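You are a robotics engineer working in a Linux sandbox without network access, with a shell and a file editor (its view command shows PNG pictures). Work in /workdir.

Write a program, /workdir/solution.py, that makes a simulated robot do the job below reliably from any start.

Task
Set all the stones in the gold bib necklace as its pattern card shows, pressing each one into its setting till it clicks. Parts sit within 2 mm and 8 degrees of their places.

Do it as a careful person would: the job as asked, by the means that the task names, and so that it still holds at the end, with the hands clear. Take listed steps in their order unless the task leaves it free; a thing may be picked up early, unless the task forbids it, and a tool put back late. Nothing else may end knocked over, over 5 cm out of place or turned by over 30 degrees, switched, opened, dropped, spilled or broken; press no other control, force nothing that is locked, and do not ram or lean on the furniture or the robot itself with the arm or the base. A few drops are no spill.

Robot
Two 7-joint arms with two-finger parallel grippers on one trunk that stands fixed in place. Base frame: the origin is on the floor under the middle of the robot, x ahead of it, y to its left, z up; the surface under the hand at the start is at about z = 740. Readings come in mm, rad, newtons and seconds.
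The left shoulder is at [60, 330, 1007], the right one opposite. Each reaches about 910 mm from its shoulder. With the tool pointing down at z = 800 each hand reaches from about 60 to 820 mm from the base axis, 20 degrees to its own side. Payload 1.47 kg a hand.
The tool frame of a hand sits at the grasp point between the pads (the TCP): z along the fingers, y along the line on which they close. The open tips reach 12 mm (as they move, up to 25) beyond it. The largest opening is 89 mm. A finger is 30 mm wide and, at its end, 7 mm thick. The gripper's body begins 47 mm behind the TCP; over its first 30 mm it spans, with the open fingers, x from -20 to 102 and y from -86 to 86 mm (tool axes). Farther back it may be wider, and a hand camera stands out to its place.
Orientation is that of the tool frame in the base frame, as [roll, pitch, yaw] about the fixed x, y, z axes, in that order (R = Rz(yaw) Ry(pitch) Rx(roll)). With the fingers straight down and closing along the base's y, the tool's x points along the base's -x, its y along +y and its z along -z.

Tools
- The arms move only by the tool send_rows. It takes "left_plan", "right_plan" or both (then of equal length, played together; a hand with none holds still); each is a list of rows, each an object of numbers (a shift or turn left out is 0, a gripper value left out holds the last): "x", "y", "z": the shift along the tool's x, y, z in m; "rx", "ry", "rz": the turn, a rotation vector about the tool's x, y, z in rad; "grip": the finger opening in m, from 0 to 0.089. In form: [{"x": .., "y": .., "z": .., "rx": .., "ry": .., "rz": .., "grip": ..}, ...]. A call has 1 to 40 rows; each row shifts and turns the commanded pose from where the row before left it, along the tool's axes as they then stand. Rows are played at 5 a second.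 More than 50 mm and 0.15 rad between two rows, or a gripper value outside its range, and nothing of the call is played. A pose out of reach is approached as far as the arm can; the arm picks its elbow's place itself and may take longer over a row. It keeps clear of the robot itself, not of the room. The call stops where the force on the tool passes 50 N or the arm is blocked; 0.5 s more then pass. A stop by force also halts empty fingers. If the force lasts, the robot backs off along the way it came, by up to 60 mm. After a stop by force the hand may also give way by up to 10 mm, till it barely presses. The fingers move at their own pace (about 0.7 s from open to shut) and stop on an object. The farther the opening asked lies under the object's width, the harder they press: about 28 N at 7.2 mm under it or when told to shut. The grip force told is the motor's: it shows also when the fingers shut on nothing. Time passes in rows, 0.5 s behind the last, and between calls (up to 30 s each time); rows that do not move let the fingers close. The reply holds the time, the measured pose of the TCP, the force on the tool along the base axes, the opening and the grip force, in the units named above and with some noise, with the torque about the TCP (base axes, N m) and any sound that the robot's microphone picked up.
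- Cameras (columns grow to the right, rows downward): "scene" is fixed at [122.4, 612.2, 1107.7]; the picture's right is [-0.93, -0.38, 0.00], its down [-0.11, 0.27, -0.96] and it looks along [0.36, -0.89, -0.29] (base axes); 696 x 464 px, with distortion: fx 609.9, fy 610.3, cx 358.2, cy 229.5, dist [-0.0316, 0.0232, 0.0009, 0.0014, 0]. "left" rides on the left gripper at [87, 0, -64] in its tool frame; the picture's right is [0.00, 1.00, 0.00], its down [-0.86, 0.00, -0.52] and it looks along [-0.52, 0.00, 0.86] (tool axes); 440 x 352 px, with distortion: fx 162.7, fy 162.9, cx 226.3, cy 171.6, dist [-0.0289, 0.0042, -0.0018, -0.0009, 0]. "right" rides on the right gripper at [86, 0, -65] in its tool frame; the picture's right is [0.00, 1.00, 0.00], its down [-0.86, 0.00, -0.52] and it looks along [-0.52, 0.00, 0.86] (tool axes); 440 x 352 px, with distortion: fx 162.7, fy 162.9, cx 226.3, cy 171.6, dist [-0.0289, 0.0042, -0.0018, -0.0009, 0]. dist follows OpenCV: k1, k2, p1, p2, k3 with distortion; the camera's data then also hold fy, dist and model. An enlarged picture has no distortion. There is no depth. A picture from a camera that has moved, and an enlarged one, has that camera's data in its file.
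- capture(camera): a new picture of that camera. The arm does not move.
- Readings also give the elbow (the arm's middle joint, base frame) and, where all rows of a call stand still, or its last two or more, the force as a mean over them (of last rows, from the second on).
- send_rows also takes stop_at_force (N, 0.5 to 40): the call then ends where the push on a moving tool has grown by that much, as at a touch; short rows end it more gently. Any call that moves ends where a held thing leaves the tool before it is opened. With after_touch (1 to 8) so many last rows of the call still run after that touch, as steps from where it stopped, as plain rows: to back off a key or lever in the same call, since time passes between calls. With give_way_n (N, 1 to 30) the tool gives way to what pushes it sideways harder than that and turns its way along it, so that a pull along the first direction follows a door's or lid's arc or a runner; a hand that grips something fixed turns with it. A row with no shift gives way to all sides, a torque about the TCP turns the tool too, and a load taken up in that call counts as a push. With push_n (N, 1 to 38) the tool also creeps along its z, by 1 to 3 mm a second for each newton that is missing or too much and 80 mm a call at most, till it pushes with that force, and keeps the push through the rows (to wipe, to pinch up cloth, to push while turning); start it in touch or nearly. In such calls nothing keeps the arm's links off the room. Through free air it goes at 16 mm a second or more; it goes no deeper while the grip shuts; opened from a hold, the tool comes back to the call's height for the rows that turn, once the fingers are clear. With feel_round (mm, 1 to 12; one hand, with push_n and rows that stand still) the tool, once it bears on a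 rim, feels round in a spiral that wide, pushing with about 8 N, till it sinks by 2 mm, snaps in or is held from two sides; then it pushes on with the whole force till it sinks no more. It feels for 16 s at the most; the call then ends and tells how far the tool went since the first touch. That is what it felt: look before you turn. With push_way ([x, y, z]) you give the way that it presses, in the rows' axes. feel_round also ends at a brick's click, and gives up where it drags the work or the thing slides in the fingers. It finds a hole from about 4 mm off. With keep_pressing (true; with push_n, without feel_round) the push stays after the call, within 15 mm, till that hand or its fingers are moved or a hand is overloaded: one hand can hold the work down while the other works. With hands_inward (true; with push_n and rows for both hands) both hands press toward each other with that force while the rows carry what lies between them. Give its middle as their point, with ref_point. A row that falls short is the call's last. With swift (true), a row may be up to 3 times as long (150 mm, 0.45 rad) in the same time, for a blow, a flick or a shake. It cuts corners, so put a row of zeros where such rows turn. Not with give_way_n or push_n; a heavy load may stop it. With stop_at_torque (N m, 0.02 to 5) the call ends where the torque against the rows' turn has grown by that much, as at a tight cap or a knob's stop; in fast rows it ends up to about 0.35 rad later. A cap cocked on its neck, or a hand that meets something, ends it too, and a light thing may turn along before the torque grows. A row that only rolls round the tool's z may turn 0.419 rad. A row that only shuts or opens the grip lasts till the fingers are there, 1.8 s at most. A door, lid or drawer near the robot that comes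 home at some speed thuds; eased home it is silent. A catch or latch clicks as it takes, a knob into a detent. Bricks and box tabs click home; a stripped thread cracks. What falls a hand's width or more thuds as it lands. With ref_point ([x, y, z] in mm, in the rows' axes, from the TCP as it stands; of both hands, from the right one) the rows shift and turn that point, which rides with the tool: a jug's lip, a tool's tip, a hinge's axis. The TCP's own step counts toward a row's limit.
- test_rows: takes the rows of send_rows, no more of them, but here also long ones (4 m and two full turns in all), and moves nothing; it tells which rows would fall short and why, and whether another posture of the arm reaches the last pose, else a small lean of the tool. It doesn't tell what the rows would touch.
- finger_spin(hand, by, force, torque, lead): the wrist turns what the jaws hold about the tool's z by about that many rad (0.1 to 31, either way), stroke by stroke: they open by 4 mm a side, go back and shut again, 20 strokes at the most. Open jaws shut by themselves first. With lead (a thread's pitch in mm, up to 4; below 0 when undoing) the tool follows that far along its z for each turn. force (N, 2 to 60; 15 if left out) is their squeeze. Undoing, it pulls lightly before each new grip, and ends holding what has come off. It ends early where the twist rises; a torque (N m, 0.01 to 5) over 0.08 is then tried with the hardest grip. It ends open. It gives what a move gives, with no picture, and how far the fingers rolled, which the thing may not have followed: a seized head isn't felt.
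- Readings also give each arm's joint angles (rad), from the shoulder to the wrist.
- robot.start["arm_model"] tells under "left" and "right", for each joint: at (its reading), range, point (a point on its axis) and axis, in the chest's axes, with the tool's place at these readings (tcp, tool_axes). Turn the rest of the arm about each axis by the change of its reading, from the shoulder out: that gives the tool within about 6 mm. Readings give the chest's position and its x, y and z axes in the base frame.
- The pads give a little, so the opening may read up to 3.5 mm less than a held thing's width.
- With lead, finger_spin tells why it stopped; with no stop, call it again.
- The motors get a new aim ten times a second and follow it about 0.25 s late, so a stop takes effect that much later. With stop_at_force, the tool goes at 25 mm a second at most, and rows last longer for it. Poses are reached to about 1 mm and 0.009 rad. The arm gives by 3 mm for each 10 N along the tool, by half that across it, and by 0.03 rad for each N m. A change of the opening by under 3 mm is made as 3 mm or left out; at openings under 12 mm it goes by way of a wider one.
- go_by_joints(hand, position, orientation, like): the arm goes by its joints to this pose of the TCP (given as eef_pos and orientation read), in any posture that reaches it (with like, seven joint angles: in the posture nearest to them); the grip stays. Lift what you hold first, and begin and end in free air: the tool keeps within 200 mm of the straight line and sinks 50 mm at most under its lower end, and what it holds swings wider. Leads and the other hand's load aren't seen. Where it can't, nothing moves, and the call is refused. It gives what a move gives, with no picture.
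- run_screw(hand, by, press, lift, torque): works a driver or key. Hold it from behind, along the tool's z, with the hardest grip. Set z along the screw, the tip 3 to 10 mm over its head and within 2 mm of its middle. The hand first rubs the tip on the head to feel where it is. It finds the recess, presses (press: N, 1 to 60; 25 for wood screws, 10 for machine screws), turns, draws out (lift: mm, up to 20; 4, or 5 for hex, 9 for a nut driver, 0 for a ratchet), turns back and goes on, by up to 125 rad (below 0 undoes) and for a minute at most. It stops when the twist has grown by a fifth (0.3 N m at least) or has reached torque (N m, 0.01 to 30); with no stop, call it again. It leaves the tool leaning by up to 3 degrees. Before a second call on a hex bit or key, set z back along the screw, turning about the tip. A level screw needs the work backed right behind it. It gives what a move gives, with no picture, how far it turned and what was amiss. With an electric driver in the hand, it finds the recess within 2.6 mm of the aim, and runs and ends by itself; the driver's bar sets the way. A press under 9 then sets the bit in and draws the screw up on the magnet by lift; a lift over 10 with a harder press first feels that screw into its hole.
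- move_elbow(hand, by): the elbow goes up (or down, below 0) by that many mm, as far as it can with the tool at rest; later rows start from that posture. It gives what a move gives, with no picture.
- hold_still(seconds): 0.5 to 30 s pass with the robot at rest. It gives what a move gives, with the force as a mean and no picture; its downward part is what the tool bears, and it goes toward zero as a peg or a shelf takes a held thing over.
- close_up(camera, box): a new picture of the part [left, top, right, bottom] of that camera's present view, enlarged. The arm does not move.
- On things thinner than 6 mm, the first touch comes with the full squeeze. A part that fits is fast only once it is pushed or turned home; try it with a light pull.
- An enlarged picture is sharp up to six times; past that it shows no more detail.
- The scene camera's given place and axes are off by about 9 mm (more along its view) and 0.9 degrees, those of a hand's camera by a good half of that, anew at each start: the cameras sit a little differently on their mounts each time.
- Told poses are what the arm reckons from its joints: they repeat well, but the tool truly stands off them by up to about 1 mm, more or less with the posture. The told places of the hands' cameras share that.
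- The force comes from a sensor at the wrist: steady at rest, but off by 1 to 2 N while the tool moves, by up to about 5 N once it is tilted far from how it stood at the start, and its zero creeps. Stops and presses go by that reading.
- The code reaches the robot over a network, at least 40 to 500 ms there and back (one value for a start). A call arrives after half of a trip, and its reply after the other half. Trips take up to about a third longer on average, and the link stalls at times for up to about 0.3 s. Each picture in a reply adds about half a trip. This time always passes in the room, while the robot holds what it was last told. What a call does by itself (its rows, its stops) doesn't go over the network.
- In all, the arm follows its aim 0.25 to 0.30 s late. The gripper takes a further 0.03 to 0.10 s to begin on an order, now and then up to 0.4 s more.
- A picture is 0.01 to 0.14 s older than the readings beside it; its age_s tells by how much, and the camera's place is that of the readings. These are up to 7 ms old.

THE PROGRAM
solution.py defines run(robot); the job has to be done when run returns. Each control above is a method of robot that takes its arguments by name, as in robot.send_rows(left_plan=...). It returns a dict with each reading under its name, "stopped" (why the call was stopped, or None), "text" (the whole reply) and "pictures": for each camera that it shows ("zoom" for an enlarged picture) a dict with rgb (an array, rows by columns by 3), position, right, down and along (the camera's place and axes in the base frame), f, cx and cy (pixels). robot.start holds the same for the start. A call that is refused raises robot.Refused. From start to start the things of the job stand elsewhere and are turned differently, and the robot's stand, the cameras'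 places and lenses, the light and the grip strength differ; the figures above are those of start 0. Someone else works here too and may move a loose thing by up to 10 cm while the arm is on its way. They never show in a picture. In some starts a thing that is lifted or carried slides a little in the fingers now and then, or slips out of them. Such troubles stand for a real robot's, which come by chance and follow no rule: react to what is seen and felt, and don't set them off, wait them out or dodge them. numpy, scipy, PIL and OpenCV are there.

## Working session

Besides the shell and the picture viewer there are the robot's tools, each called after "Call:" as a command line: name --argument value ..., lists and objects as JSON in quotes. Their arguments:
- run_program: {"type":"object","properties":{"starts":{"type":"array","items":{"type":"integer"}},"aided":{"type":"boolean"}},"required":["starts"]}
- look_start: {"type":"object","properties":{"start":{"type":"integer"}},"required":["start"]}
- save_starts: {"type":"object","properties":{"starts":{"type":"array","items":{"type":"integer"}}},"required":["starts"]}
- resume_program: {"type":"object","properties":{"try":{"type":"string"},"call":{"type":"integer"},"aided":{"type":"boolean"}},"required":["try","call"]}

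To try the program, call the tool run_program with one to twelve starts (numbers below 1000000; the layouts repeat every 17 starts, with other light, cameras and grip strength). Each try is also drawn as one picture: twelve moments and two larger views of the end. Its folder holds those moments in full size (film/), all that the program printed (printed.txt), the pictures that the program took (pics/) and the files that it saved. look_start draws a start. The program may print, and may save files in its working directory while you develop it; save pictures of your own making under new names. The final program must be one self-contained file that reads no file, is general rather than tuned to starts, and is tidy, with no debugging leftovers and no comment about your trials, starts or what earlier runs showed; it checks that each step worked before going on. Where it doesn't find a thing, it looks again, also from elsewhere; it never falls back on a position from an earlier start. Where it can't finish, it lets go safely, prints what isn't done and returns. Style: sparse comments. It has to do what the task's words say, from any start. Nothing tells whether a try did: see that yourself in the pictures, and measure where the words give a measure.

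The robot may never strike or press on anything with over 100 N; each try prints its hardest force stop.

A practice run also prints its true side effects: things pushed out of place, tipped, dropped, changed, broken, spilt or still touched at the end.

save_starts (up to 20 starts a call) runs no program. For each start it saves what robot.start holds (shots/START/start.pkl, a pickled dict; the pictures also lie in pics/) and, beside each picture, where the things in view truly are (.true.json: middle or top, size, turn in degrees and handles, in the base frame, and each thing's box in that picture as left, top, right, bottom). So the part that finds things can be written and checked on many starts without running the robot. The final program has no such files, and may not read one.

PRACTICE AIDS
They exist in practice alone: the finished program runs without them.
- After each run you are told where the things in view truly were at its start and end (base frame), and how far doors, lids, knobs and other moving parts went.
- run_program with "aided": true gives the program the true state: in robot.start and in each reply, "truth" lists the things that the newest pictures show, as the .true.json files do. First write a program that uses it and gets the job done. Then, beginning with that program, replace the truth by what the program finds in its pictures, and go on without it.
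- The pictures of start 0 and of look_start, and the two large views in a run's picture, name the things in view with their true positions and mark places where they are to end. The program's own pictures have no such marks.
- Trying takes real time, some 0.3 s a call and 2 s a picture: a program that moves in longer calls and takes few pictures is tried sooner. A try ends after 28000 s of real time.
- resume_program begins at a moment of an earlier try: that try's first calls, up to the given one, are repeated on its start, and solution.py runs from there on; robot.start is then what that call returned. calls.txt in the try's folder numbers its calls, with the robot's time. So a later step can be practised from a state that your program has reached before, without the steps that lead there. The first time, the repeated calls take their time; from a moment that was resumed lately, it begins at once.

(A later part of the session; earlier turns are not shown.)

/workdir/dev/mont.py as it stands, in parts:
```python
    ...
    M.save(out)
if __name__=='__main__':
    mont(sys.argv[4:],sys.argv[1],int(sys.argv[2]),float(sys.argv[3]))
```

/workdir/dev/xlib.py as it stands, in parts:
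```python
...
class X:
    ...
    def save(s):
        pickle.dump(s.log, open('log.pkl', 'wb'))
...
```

```bash
cd /workdir; cat runs/004*/printed.txt
```

```text
r  [ 596. -225.  830.] err [ 0.3 -0.8 -0.7] [-0.0016  0.002   0.0036] None [-0.1, -0.1, -0.1] 88.8 0.0 2.7 2.848 []
r hold [ 596. -225.  830.] err [ 0.  -0.6 -0.6] [-0.0006 -0.      0.0036] None [0.1, -0.1, 0.0] 88.8 0.1 3.8 2.847 []
r hold [ 596. -225.  830.] err [ 0.1 -0.6 -0.6] [-0.0006 -0.      0.0036] None [0.0, 0.0, -0.1] 88.8 0.1 5.0 2.847 []
r hold [ 596. -225.  830.] err [ 0.  -0.6 -0.6] [-0.0006 -0.      0.0036] None [0.1, 0.0, -0.1] 88.8 0.0 6.1 2.847 []
r fine [ 596.3 -225.   830. ] err [ 0.5  0.  -0.8] [-0.0016 -0.      0.0036] None [-0.1, 0.0, -0.1] 88.8 0.0 7.0 2.848 []
r fine [ 596.6 -225.   830. ] err [ 0.1  0.  -0.8] [-0.0006 -0.      0.0036] None [0.1, 0.0, 0.1] 88.8 0.0 7.9 2.848 []
r fine [ 596.9 -225.   830. ] err [ 0.4 -0.6  0.6] [-0.0016 -0.      0.0036] None [0.0, -0.1, -0.1] 88.8 0.0 8.8 2.847 []
r fine [ 596.6 -225.   830. ] err [ 0.7 -0.5  0.6] [-0.0006 -0.      0.0036] None [0.0, 0.0, -0.2] 88.8 0.1 9.8 2.847 []
r fine [ 596.3 -225.   830. ] err [0.3 0.  0.8] [-0.0006 -0.      0.0036] None [0.1, -0.1, 0.1] 88.8 0.1 10.7 2.848 []
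r fine [ 596. -225.  830.] err [0.6 0.1 0.8] [-0.0006 -0.      0.0036] None [0.0, -0.1, 0.1] 88.8 0.0 11.6 2.848 []
r fine [ 597. -225.  830.] err [ 0.1 -0.7  0.5] [-0.0006 -0.      0.0036] None [0.0, 0.1, 0.1] 88.8 0.1 12.5 2.847 []
r fine [ 596. -225.  830.] err [0.5 0.1 0.4] [-0.0016 -0.      0.0036] None [0.0, -0.1, -0.1] 88.8 0.1 13.4 2.848 []
r fine [ 596.  -224.7  830. ] err [ 0.5 -0.1  0.3] [-0.0006 -0.      0.0036] None [0.1, -0.2, -0.1] 88.8 0.0 14.3 2.848 []
r fine [ 596.  -224.4  830. ] err [ 0.5 -0.4  0.3] [-0.0006 -0.      0.0036] None [0.1, -0.2, -0.1] 88.8 0.1 15.2 2.848 []
r fine [ 596.  -224.1  830. ] err [ 0.5 -0.7  0.3] [-0.0006 -0.      0.0036] None [0.1, -0.1, -0.1] 88.8 0.1 16.2 2.848 []
r fine [ 596.  -224.4  830. ] err [ 0.5 -0.4  0.3] [-0.0006 -0.      0.0036] None [0.2, -0.2, 0.0] 88.8 0.1 17.1 2.848 []
r fine [ 596.  -224.7  830. ] err [ 0.5 -0.1  0.3] [-0.0006 -0.      0.0036] None [0.2, -0.1, 0.1] 88.8 0.0 18.2 2.848 []
r fine [ 596. -225.  830.] err [0.5 0.2 0.3] [-0.0006 -0.      0.0036] None [0.3, -0.2, -0.1] 88.8 0.0 19.1 2.848 []
r fine [ 596. -224.  830.] err [ 0.2 -0.4  0.5] [-0.0016 -0.      0.0036] None [0.1, -0.1, -0.1] 88.8 0.1 20.0 2.848 []
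r fine [ 596. -225.  830.] err [ 0.6 -0.2  0.2] [-0.0006 -0.      0.0036] None [0.2, 0.0, -0.2] 88.8 0.1 20.9 2.848 []
r fine [ 596.  -225.   830.3] err [ 0.6 -0.2  0. ] [-0.0006 -0.      0.0036] None [0.1, 0.0, -0.1] 88.8 0.1 21.8 2.848 []
r fine [ 596.  -225.   830.6] err [ 0.6 -0.2 -0.3] [-0.0006 -0.      0.0036] None [0.1, -0.1, -0.1] 88.8 0.2 22.7 2.848 []
r fine [ 596.  -225.   830.9] err [ 0.6 -0.2 -0.6] [-0.0006 -0.      0.0036] None [0.1, 0.0, -0.3] 88.8 0.1 23.7 2.848 []
r fine [ 596.  -225.   830.6] err [ 0.6 -0.2 -0.3] [-0.0006 -0.      0.0036] None [0.2, 0.0, -0.3] 88.8 0.1 24.6 2.848 []
r fine [ 596.  -225.   830.3] err [ 0.6 -0.2  0. ] [-0.0006 -0.      0.0036] None [0.1, -0.1, -0.1] 88.8 0.0 25.5 2.848 []
r fine [ 596. -225.  830.] err [ 0.6 -0.2  0.3] [-0.0006 -0.      0.0036] None [0.2, -0.1, 0.0] 88.8 0.0 26.4 2.848 []
r fine [ 596. -225.  831.] err [ 0.6 -0.2 -0.7] [-0.0006 -0.      0.0036] None [0.2, 0.0, -0.1] 88.8 0.0 27.4 2.848 []
r fine [ 596. -225.  830.] err [ 0.6 -0.2  0.3] [-0.0006 -0.      0.0036] None [0.1, -0.1, -0.2] 88.8 0.1 28.3 2.848 []
r zero [ 596. -225.  830.] err [ 0.6 -0.2  0.3] [-0.0006 -0.      0.0036] None [0.1, -0.1, -0.2] 88.8 0.1 29.2 2.848 []
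r zero [ 596. -225.  830.] err [ 0.6 -0.2  0.3] [-0.0006 -0.      0.0036] None [0.3, -0.1, -0.2] 88.8 0.0 30.1 2.848 []
r zero [ 596. -225.  830.] err [ 0.6 -0.2  0.3] [-0.0006 -0.      0.0036] None [0.2, -0.1, -0.1] 88.8 0.1 31.0 2.848 []
r hold [ 596. -225.  830.] err [ 0.6 -0.2  0.3] [-0.0006 -0.      0.0036] None [0.1, -0.1, -0.1] 88.8 0.2 33.6 2.848 []
r view [ 581. -225.  880.] err [ 0.  -0.2  0.3] [-0.0006 -0.      0.0036] None [0.1, -0.2, 0.0] 88.8 0.1 35.4 2.902 []
r hold [ 581. -225.  880.] err [ 0.1 -0.3  0.2] [-0.0016 -0.      0.0036] None [0.1, -0.3, -0.1] 88.8 0.1 36.6 2.901 []
r view [ 667. -225.  880.] err [ 0.5 -0.3 -0.1] [-0.0006 -0.      0.0036] None [0.0, -0.2, 0.0] 88.8 0.0 40.1 2.909 []
r hold [ 667. -225.  880.] err [ 0.5 -0.3  0. ] [-0.0006 -0.      0.0036] None [0.1, -0.1, 0.0] 88.8 0.1 41.2 2.909 []
r view [ 667. -225.  830.] err [ 0.4 -0.1 -0.1] [-0.0006 -0.      0.0036] None [0.0, -0.1, -0.1] 88.8 0.0 44.5 2.875 []
r hold [ 667. -225.  830.] err [ 0.4 -0.1  0. ] [-0.0006 -0.      0.0036] None [0.2, -0.1, 0.0] 88.8 0.1 45.6 2.875 []
r view [ 615.8 -189.1  860. ] err [ 0.26 -0.77  0.1 ] [-0.0003 -0.0003 -0.0044] None [0.3, -0.1, 0.0] 88.8 0.1 49.9 2.213 []
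r hold [ 615.8 -189.1  860. ] err [ 0.26 -0.67  0.  ] [-0.0003 -0.0003 -0.0044] None [0.1, 0.0, 0.1] 88.8 0.0 51.0 2.213 []
r view [ 581. -175.  860.] err [-0.24 -0.2   0.2 ] [ 0.002  -0.0016 -0.0034] None [0.2, -0.3, 0.0] 88.8 0.1 55.4 1.564 []
r hold [ 581. -175.  860.] err [-0.24 -0.2   0.2 ] [ 0.002  -0.0016 -0.0034] None [0.3, -0.4, -0.1] 88.8 0.1 56.5 1.564 []
r view [ 547.7 -187.7  860. ] err [ 0.51 -0.19  0.  ] [ 0.0024 -0.0027 -0.0044] None [0.2, -0.1, 0.0] 88.8 0.1 60.8 0.911 []
r hold [ 547.7 -187.7  860. ] err [ 0.51 -0.19 -0.1 ] [ 0.0024 -0.0027 -0.0044] None [0.3, -0.1, -0.1] 88.8 0.1 61.9 0.911 []
r view [ 631. -225.  860.] err [ 0.1  0.1 -0.2] [-0.0016  0.002   0.0006] None [0.0, -0.2, 0.1] 88.8 0.1 69.0 2.885 []
r hold [ 631. -225.  860.] err [ 0.1  0.1 -0.2] [-0.0016  0.002   0.0006] None [0.1, -0.2, 0.1] 88.8 0.1 70.2 2.885 []
r view [ 624.9 -249.   860. ] err [-0.98 -0.63 -0.2 ] [ 0.0022 -0.0035  0.0064] None [0.2, -0.2, 0.0] 88.8 0.0 75.2 3.06 []
r hold [ 624.9 -249.   860. ] err [-0.98 -0.63 -0.2 ] [ 0.0022 -0.0035  0.0064] None [0.2, -0.2, 0.0] 88.8 0.1 76.3 3.06 []
```

```bash
cd /workdir; python3 -c "
import pickle,numpy as np
from scipy.spatial.transform import Rotation as Ro
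L=pickle.load(open('runs/004_start13/log.pkl','rb'))
for n,kw,o in L:
    if 'right_eef_pos' in o:
        last=o
        if n.endswith(('fine',':')): print(n[-6:],o['right_eef_pos'],o['right_joint angles'],o['right_elbow'])
    elif n.endswith('full'):
        R=Ro.from_euler('xyz',last['right_orientation']).as_matrix()
        p=o['pictures']['right']
        print(np.round(R.T@(p['position']-last['right_eef_pos']),1),np.round(R.T@p['right'],4),np.round(R.T@p['along'],4))
" | awk 'NR<32 || /^\[/'
```

```text
_rows: [596.3, -225.8, 829.3] [-2.059, -0.731, 2.087, 1.855, 0.749, 1.019, 2.848] [201.0, -162.0, 1208.0]
still: [596.0, -225.6, 829.4] [-2.056, -0.73, 2.086, 1.859, 0.75, 1.016, 2.847] [199.9, -161.8, 1208.1]
still: [596.1, -225.6, 829.4] [-2.056, -0.73, 2.086, 1.859, 0.75, 1.016, 2.847] [199.9, -161.8, 1208.1]
still: [596.0, -225.6, 829.4] [-2.056, -0.73, 2.086, 1.859, 0.75, 1.016, 2.847] [199.9, -161.8, 1208.1]
s:fine [596.8, -225.0, 829.2] [-2.058, -0.731, 2.087, 1.855, 0.75, 1.018, 2.848] [201.2, -161.1, 1208.0]
s:fine [596.7, -225.0, 829.2] [-2.058, -0.731, 2.087, 1.855, 0.75, 1.018, 2.848] [201.2, -161.1, 1208.0]
s:fine [597.3, -225.6, 830.6] [-2.059, -0.731, 2.086, 1.852, 0.749, 1.021, 2.847] [201.0, -161.9, 1208.0]
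s:fine [597.3, -225.5, 830.6] [-2.059, -0.731, 2.086, 1.852, 0.749, 1.019, 2.847] [201.0, -161.9, 1208.0]
s:fine [596.6, -225.0, 830.8] [-2.056, -0.73, 2.084, 1.855, 0.749, 1.019, 2.848] [200.2, -161.0, 1208.0]
s:fine [596.6, -224.9, 830.8] [-2.056, -0.73, 2.084, 1.855, 0.749, 1.019, 2.848] [201.1, -161.1, 1208.0]
s:fine [597.1, -225.7, 830.5] [-2.059, -0.731, 2.086, 1.852, 0.75, 1.021, 2.847] [201.2, -161.9, 1207.8]
s:fine [596.5, -224.9, 830.4] [-2.056, -0.73, 2.084, 1.855, 0.75, 1.019, 2.848] [201.1, -161.1, 1208.1]
s:fine [596.5, -224.8, 830.3] [-2.056, -0.73, 2.084, 1.855, 0.75, 1.019, 2.848] [201.1, -161.1, 1208.1]
s:fine [596.5, -224.8, 830.3] [-2.056, -0.73, 2.084, 1.855, 0.75, 1.019, 2.848] [201.1, -161.1, 1208.1]
s:fine [596.5, -224.8, 830.3] [-2.056, -0.73, 2.084, 1.855, 0.75, 1.019, 2.848] [201.1, -161.1, 1208.1]
s:fine [596.5, -224.8, 830.3] [-2.056, -0.73, 2.084, 1.855, 0.75, 1.019, 2.848] [201.1, -161.1, 1208.1]
s:fine [596.5, -224.8, 830.3] [-2.056, -0.73, 2.084, 1.855, 0.75, 1.019, 2.848] [201.1, -161.1, 1208.1]
s:fine [596.5, -224.8, 830.3] [-2.056, -0.73, 2.084, 1.855, 0.75, 1.019, 2.848] [201.1, -161.1, 1208.1]
s:fine [596.2, -224.4, 830.5] [-2.053, -0.73, 2.082, 1.857, 0.749, 1.018, 2.848] [200.0, -161.0, 1208.1]
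s:fine [596.6, -225.2, 830.2] [-2.056, -0.731, 2.084, 1.855, 0.75, 1.019, 2.848] [200.9, -161.0, 1208.0]
s:fine [596.6, -225.2, 830.3] [-2.056, -0.731, 2.084, 1.855, 0.75, 1.019, 2.848] [199.9, -160.9, 1207.9]
s:fine [596.6, -225.2, 830.3] [-2.056, -0.731, 2.084, 1.855, 0.75, 1.019, 2.848] [199.9, -160.9, 1207.9]
s:fine [596.6, -225.2, 830.3] [-2.056, -0.731, 2.084, 1.855, 0.75, 1.019, 2.848] [199.9, -160.9, 1207.9]
s:fine [596.6, -225.2, 830.3] [-2.056, -0.731, 2.084, 1.855, 0.75, 1.019, 2.848] [199.9, -160.9, 1207.9]
s:fine [596.6, -225.2, 830.3] [-2.056, -0.731, 2.084, 1.855, 0.75, 1.019, 2.848] [199.9, -160.9, 1207.9]
s:fine [596.6, -225.2, 830.3] [-2.056, -0.731, 2.084, 1.855, 0.75, 1.019, 2.848] [201.0, -161.1, 1207.9]
s:fine [596.6, -225.2, 830.3] [-2.056, -0.731, 2.084, 1.855, 0.75, 1.019, 2.848] [201.0, -161.1, 1207.9]
s:fine [596.6, -225.2, 830.3] [-2.056, -0.731, 2.084, 1.855, 0.75, 1.019, 2.848] [201.0, -161.1, 1207.9]
still: [596.6, -225.2, 830.3] [-2.056, -0.731, 2.084, 1.855, 0.75, 1.019, 2.848] [201.0, -161.1, 1207.9]
still: [581.1, -225.3, 880.2] [-1.953, -0.618, 1.979, 1.887, 0.646, 1.079, 2.901] [174.1, -175.1, 1234.0]
[ 86.6   0.8 -64.5] [-9.e-04  1.e+00 -5.e-04] [-0.5167  0.      0.8562]
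[ 86.7   0.8 -64.7] [-1.1e-03  1.0e+00  3.0e-04] [-5.164e-01 -8.000e-04  8.563e-01]
[ 86.6   0.7 -64.3] [-8.e-04  1.e+00  2.e-04] [-5.166e-01 -6.000e-04  8.562e-01]
[ 86.1   0.8 -64.7] [ 3.e-04  1.e+00 -4.e-04] [-5.173e-01  4.000e-04  8.558e-01]
[ 85.5   0.2 -64.7] [-4.e-04  1.e+00 -9.e-04] [-5.166e-01  4.000e-04  8.562e-01]
[ 85.6  -0.2 -64.8] [-9.0e-04  1.0e+00 -1.1e-03] [-5.179e-01  5.000e-04  8.555e-01]
[ 86.7   0.7 -64.7] [-0.001  1.     0.   ] [-5.160e-01 -6.000e-04  8.566e-01]
[ 86.9   0.4 -64.6] [-3.0e-04  1.0e+00  1.4e-03] [-0.5158 -0.0014  0.8566]
```

```bash
cd /workdir; cat > dev/v0.py <<'EOF'
import pickle, numpy as np, cv2
from scipy.spatial.transform import Rotation as Ro
class Cam:
    def __init__(s,p,hand=None,tool=None):
        s.rgb=p['rgb']; s.pos=np.array(p['position'],float)
        M=np.array([p['right'],p['down'],p['along']],float).T
        u,_,vt=np.linalg.svd(M); s.R=u@vt
        s.f=p['f']; s.fy=p.get('fy',p['f']); s.cx=p['cx']; s.cy=p['cy']; s.dist=p.get('dist'); s.tool=tool; s.hand=hand
    def proj(s,P,c=np.zeros(6)):
        R=s.R@Ro.from_rotvec(c[3:]).as_matrix(); t=s.pos+s.R@c[:3]
        q=(P-t)@R
        x=q[...,0]/q[...,2]; y=q[...,1]/q[...,2]
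        if s.dist is not None:
            k1,k2,p1,p2,k3=s.dist; r=x*x+y*y; g=1+r*(k1+r*(k2+r*k3))
            x,y=x*g+2*p1*x*y+p2*(r+2*x*x),y*g+p1*(r+2*y*y)+2*p2*x*y
        return np.stack([s.cx+s.f*x,s.cy+s.fy*y],-1)
    def rect(s,x0,x1,y0,y1,z,res,c=np.zeros(6)):
        X,Y=np.meshgrid(np.arange(x1,x0,-res),np.arange(y1,y0,-res),indexing='ij')
        uv=s.proj(np.stack([X,Y,np.full_like(X,z)],-1),c).astype(np.float32)
        return cv2.remap(s.rgb,uv[...,0],uv[...,1],cv2.INTER_CUBIC)
def load(path):
    L=pickle.load(open(path,'rb')); out=[]
    for n,kw,o in L:
        if 'right_eef_pos' in o: last=o
        for k,p in o.get('pictures',{}).items():
            h=kw.get('camera',k)
            tool=None
            if h!='scene': tool=(np.array(last[h+'_eef_pos']),Ro.from_euler('xyz',last[h+'_orientation']).as_matrix())
            c=Cam(p,h,tool); c.tag=n; c.last=last; c.kw=kw; c.truth=o.get('truth'); out.append(c)
    return out
EOF
python3 -c "
import sys; sys.path.insert(0,'dev')
from v0 import *
C=load('runs/004_start13/log.pkl')
Z=[c for c in C if c.tag.endswith('neck')]
ims=[]
for k in (1,4):
    im=None
    for c in Z[k*6:k*6+6]:
        r=c.rect(485,690,-325,-125,762.,0.2)
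        m=cv2.erode((r.max(2)>0).astype(np.uint8),np.ones((7,7),np.uint8))>0
        if im is None: im=r
        else: im[m]=r[m]
    ims.append(im)
cv2.imwrite('/tmp/r.png',np.hstack(ims)[...,::-1])
"
```

```text
(no output)
```

View /tmp/r.png

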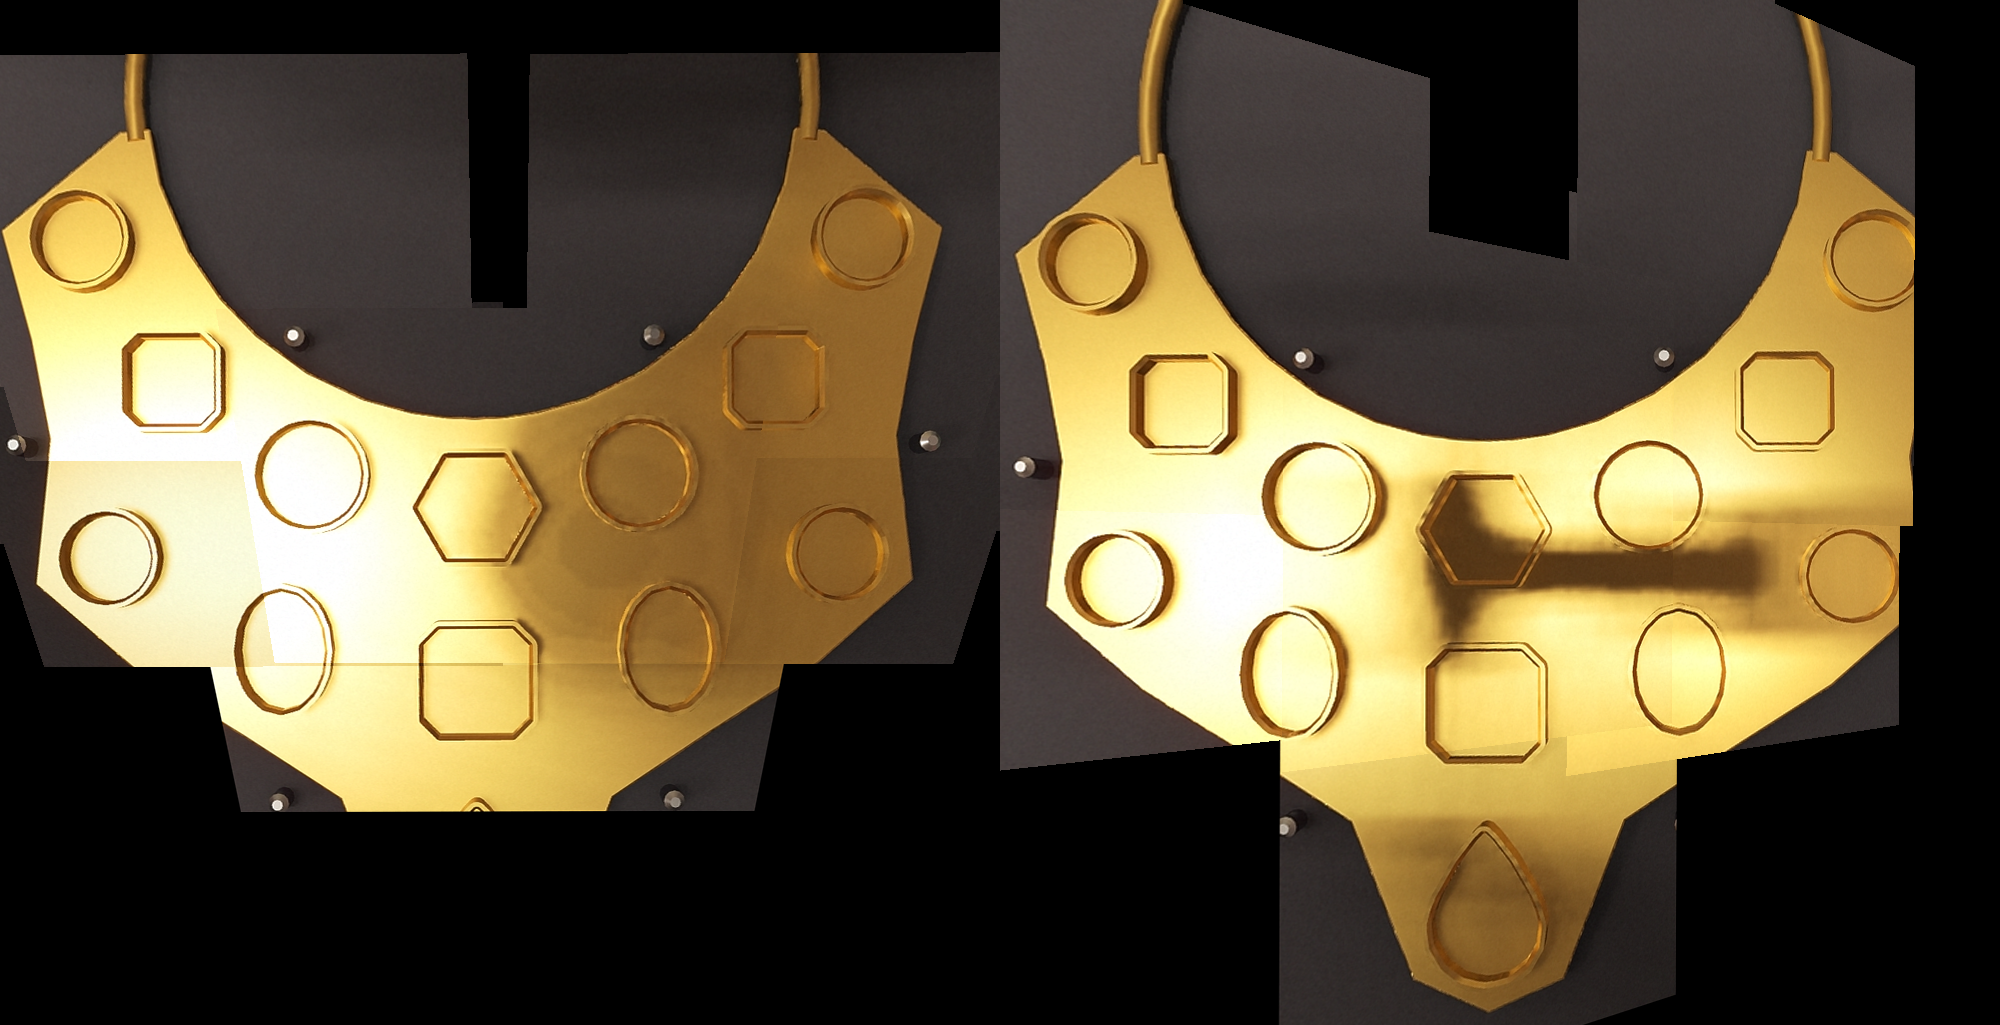

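```bash
cd /workdir; cat > dev/ba0.py <<'EOF'
import sys; sys.path.insert(0,'dev')
from v0 import *
from scipy.optimize import least_squares
from scipy.ndimage import map_coordinates, gaussian_filter1d
C=load('runs/004_start13/log.pkl')
Z=[c for c in C if c.tag.endswith('neck')]
for i,c in enumerate(Z): c.view=i//6; c.g=c.rgb[...,0].astype(float)
# bib frame: u forward, v left
px=np.array([(122,132),(3,231),(28,317),(50,440),(37,582),(190,702),(342,798),(403,956),(475,989)],float)
V=np.stack([-(px[:,1]-88)*.2,-(px[:,0]-475)*.2],1)
nV=len(V)
def unpack(x):
    c=x[:6]; n=x[6:10]; V=x[10:10+2*nV].reshape(-1,2).copy(); V[-1,1]=0; rad=x[10+2*nV]; bias=x[11+2*nV]; E=x[12+2*nV:].reshape(-1,6)
    return c,n,V,rad,bias,E
def samples(V,rad):
    P=[];N=[]
    for s in (1,-1):
        W=V*[1,s]
        for a,b,a0,b0 in zip(W[:-1],W[1:],V0[:-1],V0[1:]):
            L=np.linalg.norm(b0-a0); t=np.arange(3,L-3,1.)/L
            d=(b-a)/np.linalg.norm(b-a)
            P.append(a+t[:,None]*(b-a)); N.append(np.tile(s*np.array([d[1],-d[0]]),(len(t),1)))
    a=np.radians(np.arange(-76,76.1,1)); e=np.stack([-np.cos(a),np.sin(a)],1)
    P.append(e*rad); N.append(-e)
    return np.vstack(P),np.vstack(N)
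V0=V.copy()
def world(P,N,n):
    R=np.array([[np.cos(n[2]),-np.sin(n[2])],[np.sin(n[2]),np.cos(n[2])]])
    return np.c_[P@R.T+n[:2],np.full(len(P),n[3])],np.c_[N@R.T,np.zeros(len(P))]
def campose(cam,c,E):
    R=cam.R@Ro.from_rotvec(c[3:]).as_matrix(); t=cam.pos+cam.R@c[:3]
    return t+E[cam.view,:3],Ro.from_rotvec(E[cam.view,3:]).as_matrix()@R
def proj(cam,t,R,P):
    q=(P-t)@R
    return np.stack([cam.cx+cam.f*q[...,0]/q[...,2],cam.cy+cam.f*q[...,1]/q[...,2]],-1)
def measure(x,reach):
    c,n,V,rad,bias,E=unpack(x); P,N=world(*samples(V,rad),n); out=[]
    for cam in Z:
        t,R=campose(cam,c,E)
        s=np.arange(-reach-1,reach+1.01,0.05)
        uv=proj(cam,t,R,P[:,None]+s[None,:,None]*N[:,None])
        ok=(uv.min(1)>2).all(1)&(uv[...,0].max(1)<437)&(uv[...,1].max(1)<348)&(((P-t)*N).sum(1)>0)
        idx=np.where(ok)[0]
        if not len(idx): out.append((idx,np.zeros((0,3))));continue
        g=map_coordinates(cam.g,[uv[idx,:,1],uv[idx,:,0]],order=1)
        d=-gaussian_filter1d(g,3,axis=1,order=1); d[:,:20]=0; d[:,-20:]=0
        k=d.argmax(1); r=np.arange(len(k))
        good=(g[r,k-14]-g[r,k+14]>35)&(g[r,k+14]<110)
        e=uv[idx,k][good]
        out.append((idx[good],np.c_[(e[:,0]-cam.cx)/cam.f,(e[:,1]-cam.cy)/cam.f,np.ones(len(e))]))
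    return out
def res(x,M,se):
    c,n,V,rad,bias,E=unpack(x); P,N=world(*samples(V,rad),n); out=[]
    for cam,(idx,ray) in zip(Z,M):
        t,R=campose(cam,c,E); d=ray@R.T
        Q=t+d*((n[3]-t[2])/d[:,2])[:,None]
        out.append((((Q-P[idx])*N[idx]).sum(1)-bias)/0.1)
    out.append((E/np.repeat(se,3)).ravel()*3); out.append(c/[5,5,5,.01,.01,.01]); out.append([(n[3]-762)/0.1,x[9+2*nV],bias/0.02])
    return np.concatenate(out)
if __name__=='__main__':
    x=np.r_[np.zeros(6),672.4,-221,0,762,V.ravel(),66,0,np.zeros(48)]
    for reach in (5,3,1.5,.7,.5):
        M=measure(x,reach)
        r=least_squares(res,x,args=(M,(0.5,0.002)),loss='soft_l1',x_scale='jac',max_nfev=12); x=r.x
        print(reach,len(r.fun),np.median(abs(r.fun))*.1)
    c,n,V,rad,bias,E=unpack(x)
    np.set_printoptions(suppress=True,precision=4,linewidth=150)
    print(c,n,rad,bias); print(np.c_[V,np.hypot(*V.T),np.degrees(np.arctan2(V[:,1],-V[:,0]))]); print(E)
    np.save('/tmp/ba0.npy',x)
EOF
time python3 dev/ba0.py
```

```text
5 4291 0.2641300242765203
3 4521 0.12025788808191457
1.5 4641 0.08250960508220279
0.7 4739 0.06417226353193171
0.5 4776 0.06815763758778172
[-2.5862 -0.5837  1.9147  0.0035 -0.0033 -0.006 ] [ 669.351  -222.279     0.0091  762.1142] 63.48351097217961 -0.00030658408007029994
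[[  -8.3414   71.1616   71.6488   83.3145]
 [ -26.0899   92.815    96.4121   74.2996]
 [ -47.6178   87.0775   99.2469   61.3282]
 [ -67.2861   83.4787  107.22     51.1302]
 [ -95.686    86.5727  129.0373   42.1375]
 [-111.3719   68.5583  130.782    31.6156]
 [-138.0376   26.8384  140.6224   11.0026]
 [-169.2178   14.5842  169.8451    4.9259]
 [-175.7027    0.      175.7027    0.    ]]
[[-0.1004 -0.0783 -0.3105 -0.0008 -0.0006 -0.0005]
 [ 0.0441 -0.036  -0.097   0.003   0.0003  0.0001]
 [-0.2376 -0.0101  0.3835  0.0033 -0.0002  0.0003]
 [ 0.1464 -0.0756 -0.0431  0.0004 -0.0008  0.0003]
 [ 0.317  -0.0392 -0.1387 -0.0003 -0.0028  0.0002]
 [ 0.3108  0.3498 -0.185   0.0005 -0.0045  0.0004]
 [-0.0083  0.4019 -0.0267  0.0003  0.0003 -0.0002]
 [ 0.1706  0.5743  0.3374  0.0016  0.     -0.0005]]
real	0m11.438s
user	0m14.320s
sys	0m0.392s
```

```bash
cd /workdir; python3 -c "import matplotlib; print(matplotlib.__version__)"; python3 -c "import cv2,scipy,numpy; print(cv2.__version__,scipy.__version__,numpy.__version__)"; cat > /tmp/p.py <<'EOF'
import sys; sys.path.insert(0,'dev')
from ba0 import *
x=np.load('/tmp/ba0.npy')
M=measure(x,2.5)
c,n,V,rad,bias,E=unpack(x); P0,N0=samples(V,rad); P,N=world(P0,N0,n)
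im=np.full((1100,1100,3),255,np.uint8)
f=lambda p:(int(550-p[1]*5.4),int(50-p[0]*5.4))
for p in P0: cv2.circle(im,f(p),1,(0,0,0),-1)
cols=[(255,0,0),(0,160,0),(0,0,255),(200,200,0),(200,0,200),(0,200,200),(100,100,100),(0,100,200)]
for cam,(idx,ray) in zip(Z,M):
    t,R=campose(cam,c,E); d=ray@R.T
    Q=t+d*((n[3]-t[2])/d[:,2])[:,None]
    r=((Q-P[idx])*N[idx]).sum(1)
    for p in P0[idx]+N0[idx]*r[:,None]*10: cv2.circle(im,f(p),1,cols[cam.view],-1)
cv2.imwrite('/tmp/r.png',im)
EOF
python3 /tmp/p.py
```

```text
4.12.0 1.16.1 2.3.5Traceback (most recent call last):
  File "<string>", line 1, in <module>
    import matplotlib; print(matplotlib.__version__)
    ^^^^^^^^^^^^^^^^^
ModuleNotFoundError: No module named 'matplotlib'
```

View /tmp/r.png

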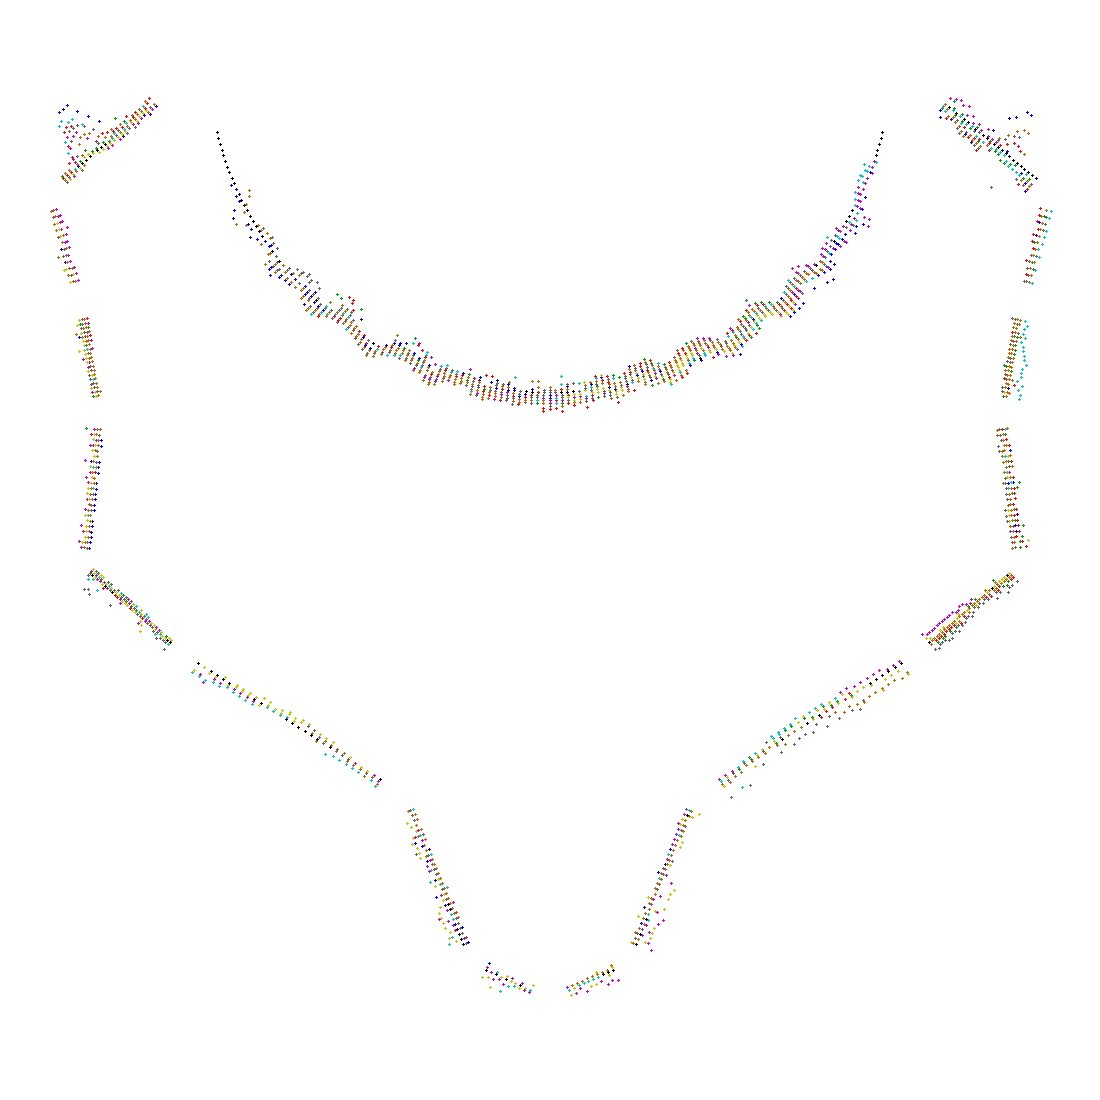

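```bash
cd /workdir; cat > dev/ba1.py <<'EOF'
import sys; sys.path.insert(0,'dev')
from v0 import *
from scipy.optimize import least_squares
from scipy.ndimage import map_coordinates, gaussian_filter1d
C=load('runs/004_start13/log.pkl')
Z=[c for c in C if c.tag.endswith('neck')]
for i,c in enumerate(Z): c.view=i//6; c.g=c.rgb[...,0].astype(float)
for v in range(8):
    G=Z[v*6:v*6+6]; p=np.mean([c.pos for c in G],0); R=Ro.from_matrix([c.R for c in G]).mean().as_matrix()
    for c in G: c.pos=p; c.R=R
x0=np.load('/tmp/ba0.npy'); nV=9
V0=x0[10:28].reshape(-1,2)
KN=np.arange(0,76,2.5); nK=len(KN)
def unpack(x):
    c=x[:6]; n=x[6:10]; V=x[10:28].reshape(-1,2).copy(); V[-1,1]=0; rad=x[28:28+nK]; bias=x[28+nK:31+nK]; E=x[31+nK:].reshape(-1,6)
    return c,n,V,rad,bias,E
def samples(V,rad):
    P=[];N=[]
    for s in (1,-1):
        W=V*[1,s]
        for a,b,a0,b0 in zip(W[:-1],W[1:],V0[:-1],V0[1:]):
            L=np.linalg.norm(b0-a0); t=np.arange(2,L-2,1.)/L
            d=(b-a)/np.linalg.norm(b-a)
            P.append(a+t[:,None]*(b-a)); N.append(np.tile(s*np.array([d[1],-d[0]]),(len(t),1)))
    A=np.arange(-75,75.1,.5); a=np.radians(A); e=np.stack([-np.cos(a),np.sin(a)],1)
    P.append(e*np.interp(abs(A),KN,rad)[:,None]); N.append(-e)
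    return np.vstack(P),np.vstack(N)
def world(P,N,n):
    R=np.array([[np.cos(n[2]),-np.sin(n[2])],[np.sin(n[2]),np.cos(n[2])]])
    return np.c_[P@R.T+n[:2],np.full(len(P),n[3])],np.c_[N@R.T,np.zeros(len(P))]
def campose(cam,c,E):
    R=cam.R@Ro.from_rotvec(c[3:]).as_matrix(); t=cam.pos+cam.R@c[:3]
    return t+E[cam.view,:3],Ro.from_rotvec(E[cam.view,3:]).as_matrix()@R
def proj(cam,t,R,P):
    q=(P-t)@R
    return np.stack([cam.cx+cam.f*q[...,0]/q[...,2],cam.cy+cam.f*q[...,1]/q[...,2]],-1)
def measure(x,reach):
    c,n,V,rad,bias,E=unpack(x); P,N=world(*samples(V,rad),n); out=[]
    for cam in Z:
        t,R=campose(cam,c,E)
        s=np.arange(-reach-1,reach+1.01,0.02)
        uv=proj(cam,t,R,P[:,None]+s[None,:,None]*N[:,None])
        ok=(uv.min(1)>2).all(1)&(uv[...,0].max(1)<437)&(uv[...,1].max(1)<348)&(((P-t)*N).sum(1)>0)
        idx=np.where(ok)[0]
        if not len(idx): out.append((idx,np.zeros((0,3))));continue
        g=map_coordinates(cam.g,[uv[idx,:,1],uv[idx,:,0]],order=1)
        d=-gaussian_filter1d(g,8,axis=1,order=1); d[:,:50]=0; d[:,-50:]=0
        k=d.argmax(1); r=np.arange(len(k))
        good=(g[r,k-35]-g[r,k+35]>35)&(g[r,k+35]<110)
        e=uv[idx,k][good]
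        out.append((idx[good],np.c_[(e[:,0]-cam.cx)/cam.f,(e[:,1]-cam.cy)/cam.f,np.ones(len(e))]))
    return out
def res(x,M,se):
    c,n,V,rad,bias,E=unpack(x); P,N=world(*samples(V,rad),n); out=[]
    for cam,(idx,ray) in zip(Z,M):
        t,R=campose(cam,c,E); d=(ray+np.r_[bias[1:],0]/cam.f)@R.T
        k=(n[3]-t[2])/d[:,2]
        Q=t+d*k[:,None]
        out.append((((Q-P[idx])*N[idx]).sum(1)-bias[0]*k/cam.f)/0.05)
    out.append((E/np.repeat(se,3)).ravel()*5); out.append(c/[5,5,5,.01,.01,.01]); out.append([(n[3]-762)/0.1,x[9+2*nV],*bias]); out.append((rad-63.5)/.2)
    return np.concatenate(out)
if __name__=='__main__':
    x=np.r_[x0[:28],np.full(nK,63.5),0,0,0,x0[30:]]
    for reach in (1,.5,.4):
        M=measure(x,reach)
        r=least_squares(res,x,args=(M,(0.3,0.0005)),loss='soft_l1',x_scale='jac',max_nfev=25); x=r.x
        print(reach,len(r.fun),np.median(abs(r.fun))*.05)
    c,n,V,rad,bias,E=unpack(x)
    np.set_printoptions(suppress=True,precision=4,linewidth=150)
    print(c,n,bias); print(np.c_[KN,rad].T.round(2)); print(np.c_[V,np.hypot(*V.T),np.degrees(np.arctan2(V[:,1],-V[:,0]))]); print(E)
    np.save('/tmp/ba1.npy',x)
EOF
time python3 dev/ba1.py
```

```text
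1 6988 0.01781873656246059
0.5 3129 0.015057646472685308
0.4 3290 0.01379439393087923
[ -0.5146 -38.1556 113.455    0.0041  -0.0057  -0.0018] [ 656.9101 -223.8635    0.0041  761.4974] [ 0.5106 -0.3452  0.185 ]
[[ 0.    2.5   5.    7.5  10.   12.5  15.   17.5  20.   22.5  25.   27.5  30.   32.5  35.   37.5  40.   42.5  45.   47.5  50.   52.5  55.   57.5
  60.   62.5  65.   67.5  70.   72.5  75.  ]
 [69.23 69.05 68.42 67.83 73.32 67.91 66.54 66.15 65.37 64.97 71.39 63.17 62.87 60.68 63.7  63.5  63.5  63.5  63.5  63.5  63.5  63.5  63.5  63.5
  63.5  63.5  63.5  63.5  63.5  63.5  63.5 ]]
[[ -51.5497   18.4167   54.7407   19.6598]
 [ -58.3792   26.7527   64.2171   24.6199]
 [ -64.57     25.1052   69.2788   21.2464]
 [ -70.2452   24.0747   74.2562   18.9178]
 [ -78.4406   24.9695   82.3189   17.6575]
 [ -82.9918   19.7494   85.3093   13.3856]
 [ -90.6884    7.7338   91.0176    4.8743]
 [ -99.7005    4.1942   99.7887    2.4089]
 [-101.564     0.      101.564     0.    ]]
[[ 35.2924  -0.0356 -14.246   -0.0005  -0.      -0.0001]
 [-26.0509   0.0624 -14.189    0.0012   0.      -0.    ]
 [-26.1413   0.0096  21.7765   0.0005   0.      -0.    ]
 [ -0.0565   0.0307   0.0013  -0.       0.       0.    ]
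 [  0.3956  -0.3031  -0.0557   0.      -0.0001   0.    ]
 [ -0.085    0.0782  -0.0617   0.      -0.0013   0.0003]
 [  0.0504  -0.2061   0.0969  -0.0001   0.      -0.0001]
 [  0.5011   0.4741   0.4506   0.0001   0.      -0.    ]]
real	0m24.309s
user	0m30.432s
sys	0m0.446s
```

```bash
cd /workdir; python3 - <<'EOF'
s=open('dev/ba1.py').read()
s=s.replace("out.append((((Q-P[idx])*N[idx]).sum(1)-bias[0]*k/cam.f)/0.05)","out.append((((Q-P[idx])*N[idx]).sum(1)*cam.f/k-bias[0])/0.25)")
s=s.replace("""        r=least_squares(res,x,args=(M,(0.3,0.0005)),loss='soft_l1',x_scale='jac',max_nfev=25); x=r.x
        print(reach,len(r.fun),np.median(abs(r.fun))*.05)""","""        m=sum(len(i) for i,_ in M)
        for it in range(4):
            f=lambda x:res(x,M,(0.3,0.0005))
            r=f(x); J=np.stack([(f(x+1e-5*e)-r)/1e-5 for e in np.eye(len(x))],1)
            w=np.ones(len(r)); w[:m]=1/np.sqrt(1+(r[:m]/2)**2)
            x=x-np.linalg.lstsq(J*w[:,None],r*w,rcond=None)[0]
        print(reach,m,np.median(abs(r[:m]))*.25)""")
open('dev/ba1.py','w').write(s)
EOF
time python3 dev/ba1.py
```

```text
1 6898 0.24015961220526164
0.5 6604 0.23066281569201783
0.4 6243 0.23164292689311722
[-2.7581 -0.7713  1.3024  0.0049 -0.0058  0.0011] [ 668.7193 -223.4358    0.002   761.9979] [ 0.5075 -0.2788  0.1559]
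[[ 0.    2.5   5.    7.5  10.   12.5  15.   17.5  20.   22.5  25.   27.5  30.   32.5  35.   37.5  40.   42.5  45.   47.5  50.   52.5  55.   57.5
  60.   62.5  65.   67.5  70.   72.5  75.  ]
 [63.53 63.49 63.53 63.43 63.5  63.45 63.33 63.36 63.53 63.38 63.28 63.29 63.5  63.57 63.44 63.35 63.44 63.65 63.53 63.49 63.63 63.73 63.57 63.63
  63.75 63.86 63.64 63.61 63.66 63.8  63.5 ]]
[[ 417383.4201 -508611.9878  657947.6222    -129.3734]
 [2353137.9237  626134.3476 2435015.8745     165.0997]
 [1135818.2435  204971.4413 1154164.795      169.7704]
 [    -67.0819      83.6105     107.1947      51.2594]
 [    -95.5044      86.7294     129.0081      42.2432]
 [   -111.27        68.6982     130.7688      31.6912]
 [   -138.0549      26.8325     140.6384      10.9989]
 [   -169.4336      14.4991     170.0528       4.8911]
 [   -175.9152       0.         175.9152       0.    ]]
[[-0.1056 -0.1406 -0.118  -0.0006  0.0001  0.0002]
 [ 0.147  -0.097  -0.1265  0.0004  0.     -0.0004]
 [-0.1068 -0.0887  0.2426  0.0006 -0.     -0.0004]
 [-0.039  -0.0366  0.0454  0.0002 -0.      0.0003]
 [-0.0017 -0.1196 -0.0462  0.     -0.0003  0.0003]
 [-0.0666  0.1758 -0.2769  0.0004 -0.0003  0.0005]
 [-0.0418  0.1309 -0.0272 -0.      0.0001 -0.0001]
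 [ 0.2144  0.1759  0.3076  0.0004 -0.     -0.0003]]
real	0m8.488s
user	0m9.574s
sys	0m0.350s
```

```bash
cd /workdir; sed -i 's|out.append((rad-63.5)/.2)|out.append((rad-63.5)/.2); out.append((V-V0).ravel()/.5)|' dev/ba1.py; python3 dev/ba1.py; cat > /tmp/p.py <<'EOF'
import sys; sys.path.insert(0,'dev')
from ba1 import *
x=np.load('/tmp/ba1.npy')
M=measure(x,.6)
c,n,V,rad,bias,E=unpack(x); P0,N0=samples(V,rad); P,N=world(P0,N0,n)
im=np.full((1100,1100,3),255,np.uint8)
f=lambda p:(int(550-p[1]*5.4),int(50-p[0]*5.4))
for p in P0: cv2.circle(im,f(p),1,(0,0,0),-1)
cols=[(255,0,0),(0,160,0),(0,0,255),(200,200,0),(200,0,200),(0,200,200),(100,100,100),(0,100,200)]
for cam,(idx,ray) in zip(Z,M):
    t,R=campose(cam,c,E); d=(ray+np.r_[bias[1:],0]/cam.f)@R.T
    k=(n[3]-t[2])/d[:,2]
    Q=t+d*k[:,None]
    r=((Q-P[idx])*N[idx]).sum(1)-bias[0]*k/cam.f
    for p in P0[idx]+N0[idx]*r[:,None]*30: cv2.circle(im,f(p),1,cols[cam.view],-1)
cv2.imwrite('/tmp/r.png',im)
EOF
python3 /tmp/p.py
```

```text
1 6898 0.239692910497048
0.5 6962 0.23987006418841345
0.4 6969 0.23915008891604417
[-2.5883 -0.8797  1.3023  0.0045 -0.0063  0.0007] [ 668.6962 -223.4107    0.0021  761.998 ] [ 0.6148 -0.5037  0.2765]
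[[ 0.    2.5   5.    7.5  10.   12.5  15.   17.5  20.   22.5  25.   27.5  30.   32.5  35.   37.5  40.   42.5  45.   47.5  50.   52.5  55.   57.5
  60.   62.5  65.   67.5  70.   72.5  75.  ]
 [63.54 63.5  63.54 63.44 63.51 63.46 63.35 63.37 63.53 63.39 63.28 63.3  63.51 63.58 63.45 63.36 63.45 63.65 63.52 63.49 63.64 63.73 63.59 63.62
  63.76 63.85 63.63 63.63 63.66 63.76 63.5 ]]
[[  -8.1624   71.3086   71.7742   83.47  ]
 [ -25.8753   92.865    96.4025   74.4304]
 [ -47.4195   87.1432   99.2097   61.4469]
 [ -67.0558   83.5818  107.156    51.2607]
 [ -95.4829   86.6927  128.9675   42.2376]
 [-111.2369   68.6622  130.7216   31.6854]
 [-137.9997   26.8086  140.5796   10.9937]
 [-169.3493   14.4811  169.9673    4.8875]
 [-175.8178    0.      175.8178    0.    ]]
[[-0.1223 -0.1345 -0.1477 -0.0005  0.      0.0001]
 [ 0.1358 -0.0774 -0.1043  0.0005  0.0001 -0.0003]
 [-0.1087 -0.0944  0.2845  0.0006 -0.     -0.0003]
 [-0.021  -0.044   0.0244  0.0003 -0.      0.0003]
 [-0.0034 -0.114  -0.0785  0.0002 -0.0004  0.0003]
 [-0.0697  0.171  -0.2304  0.0004 -0.0005  0.0003]
 [-0.0331  0.123  -0.0366  0.      0.0001 -0.0001]
 [ 0.2223  0.1703  0.2894  0.0004  0.0001 -0.0003]]
```

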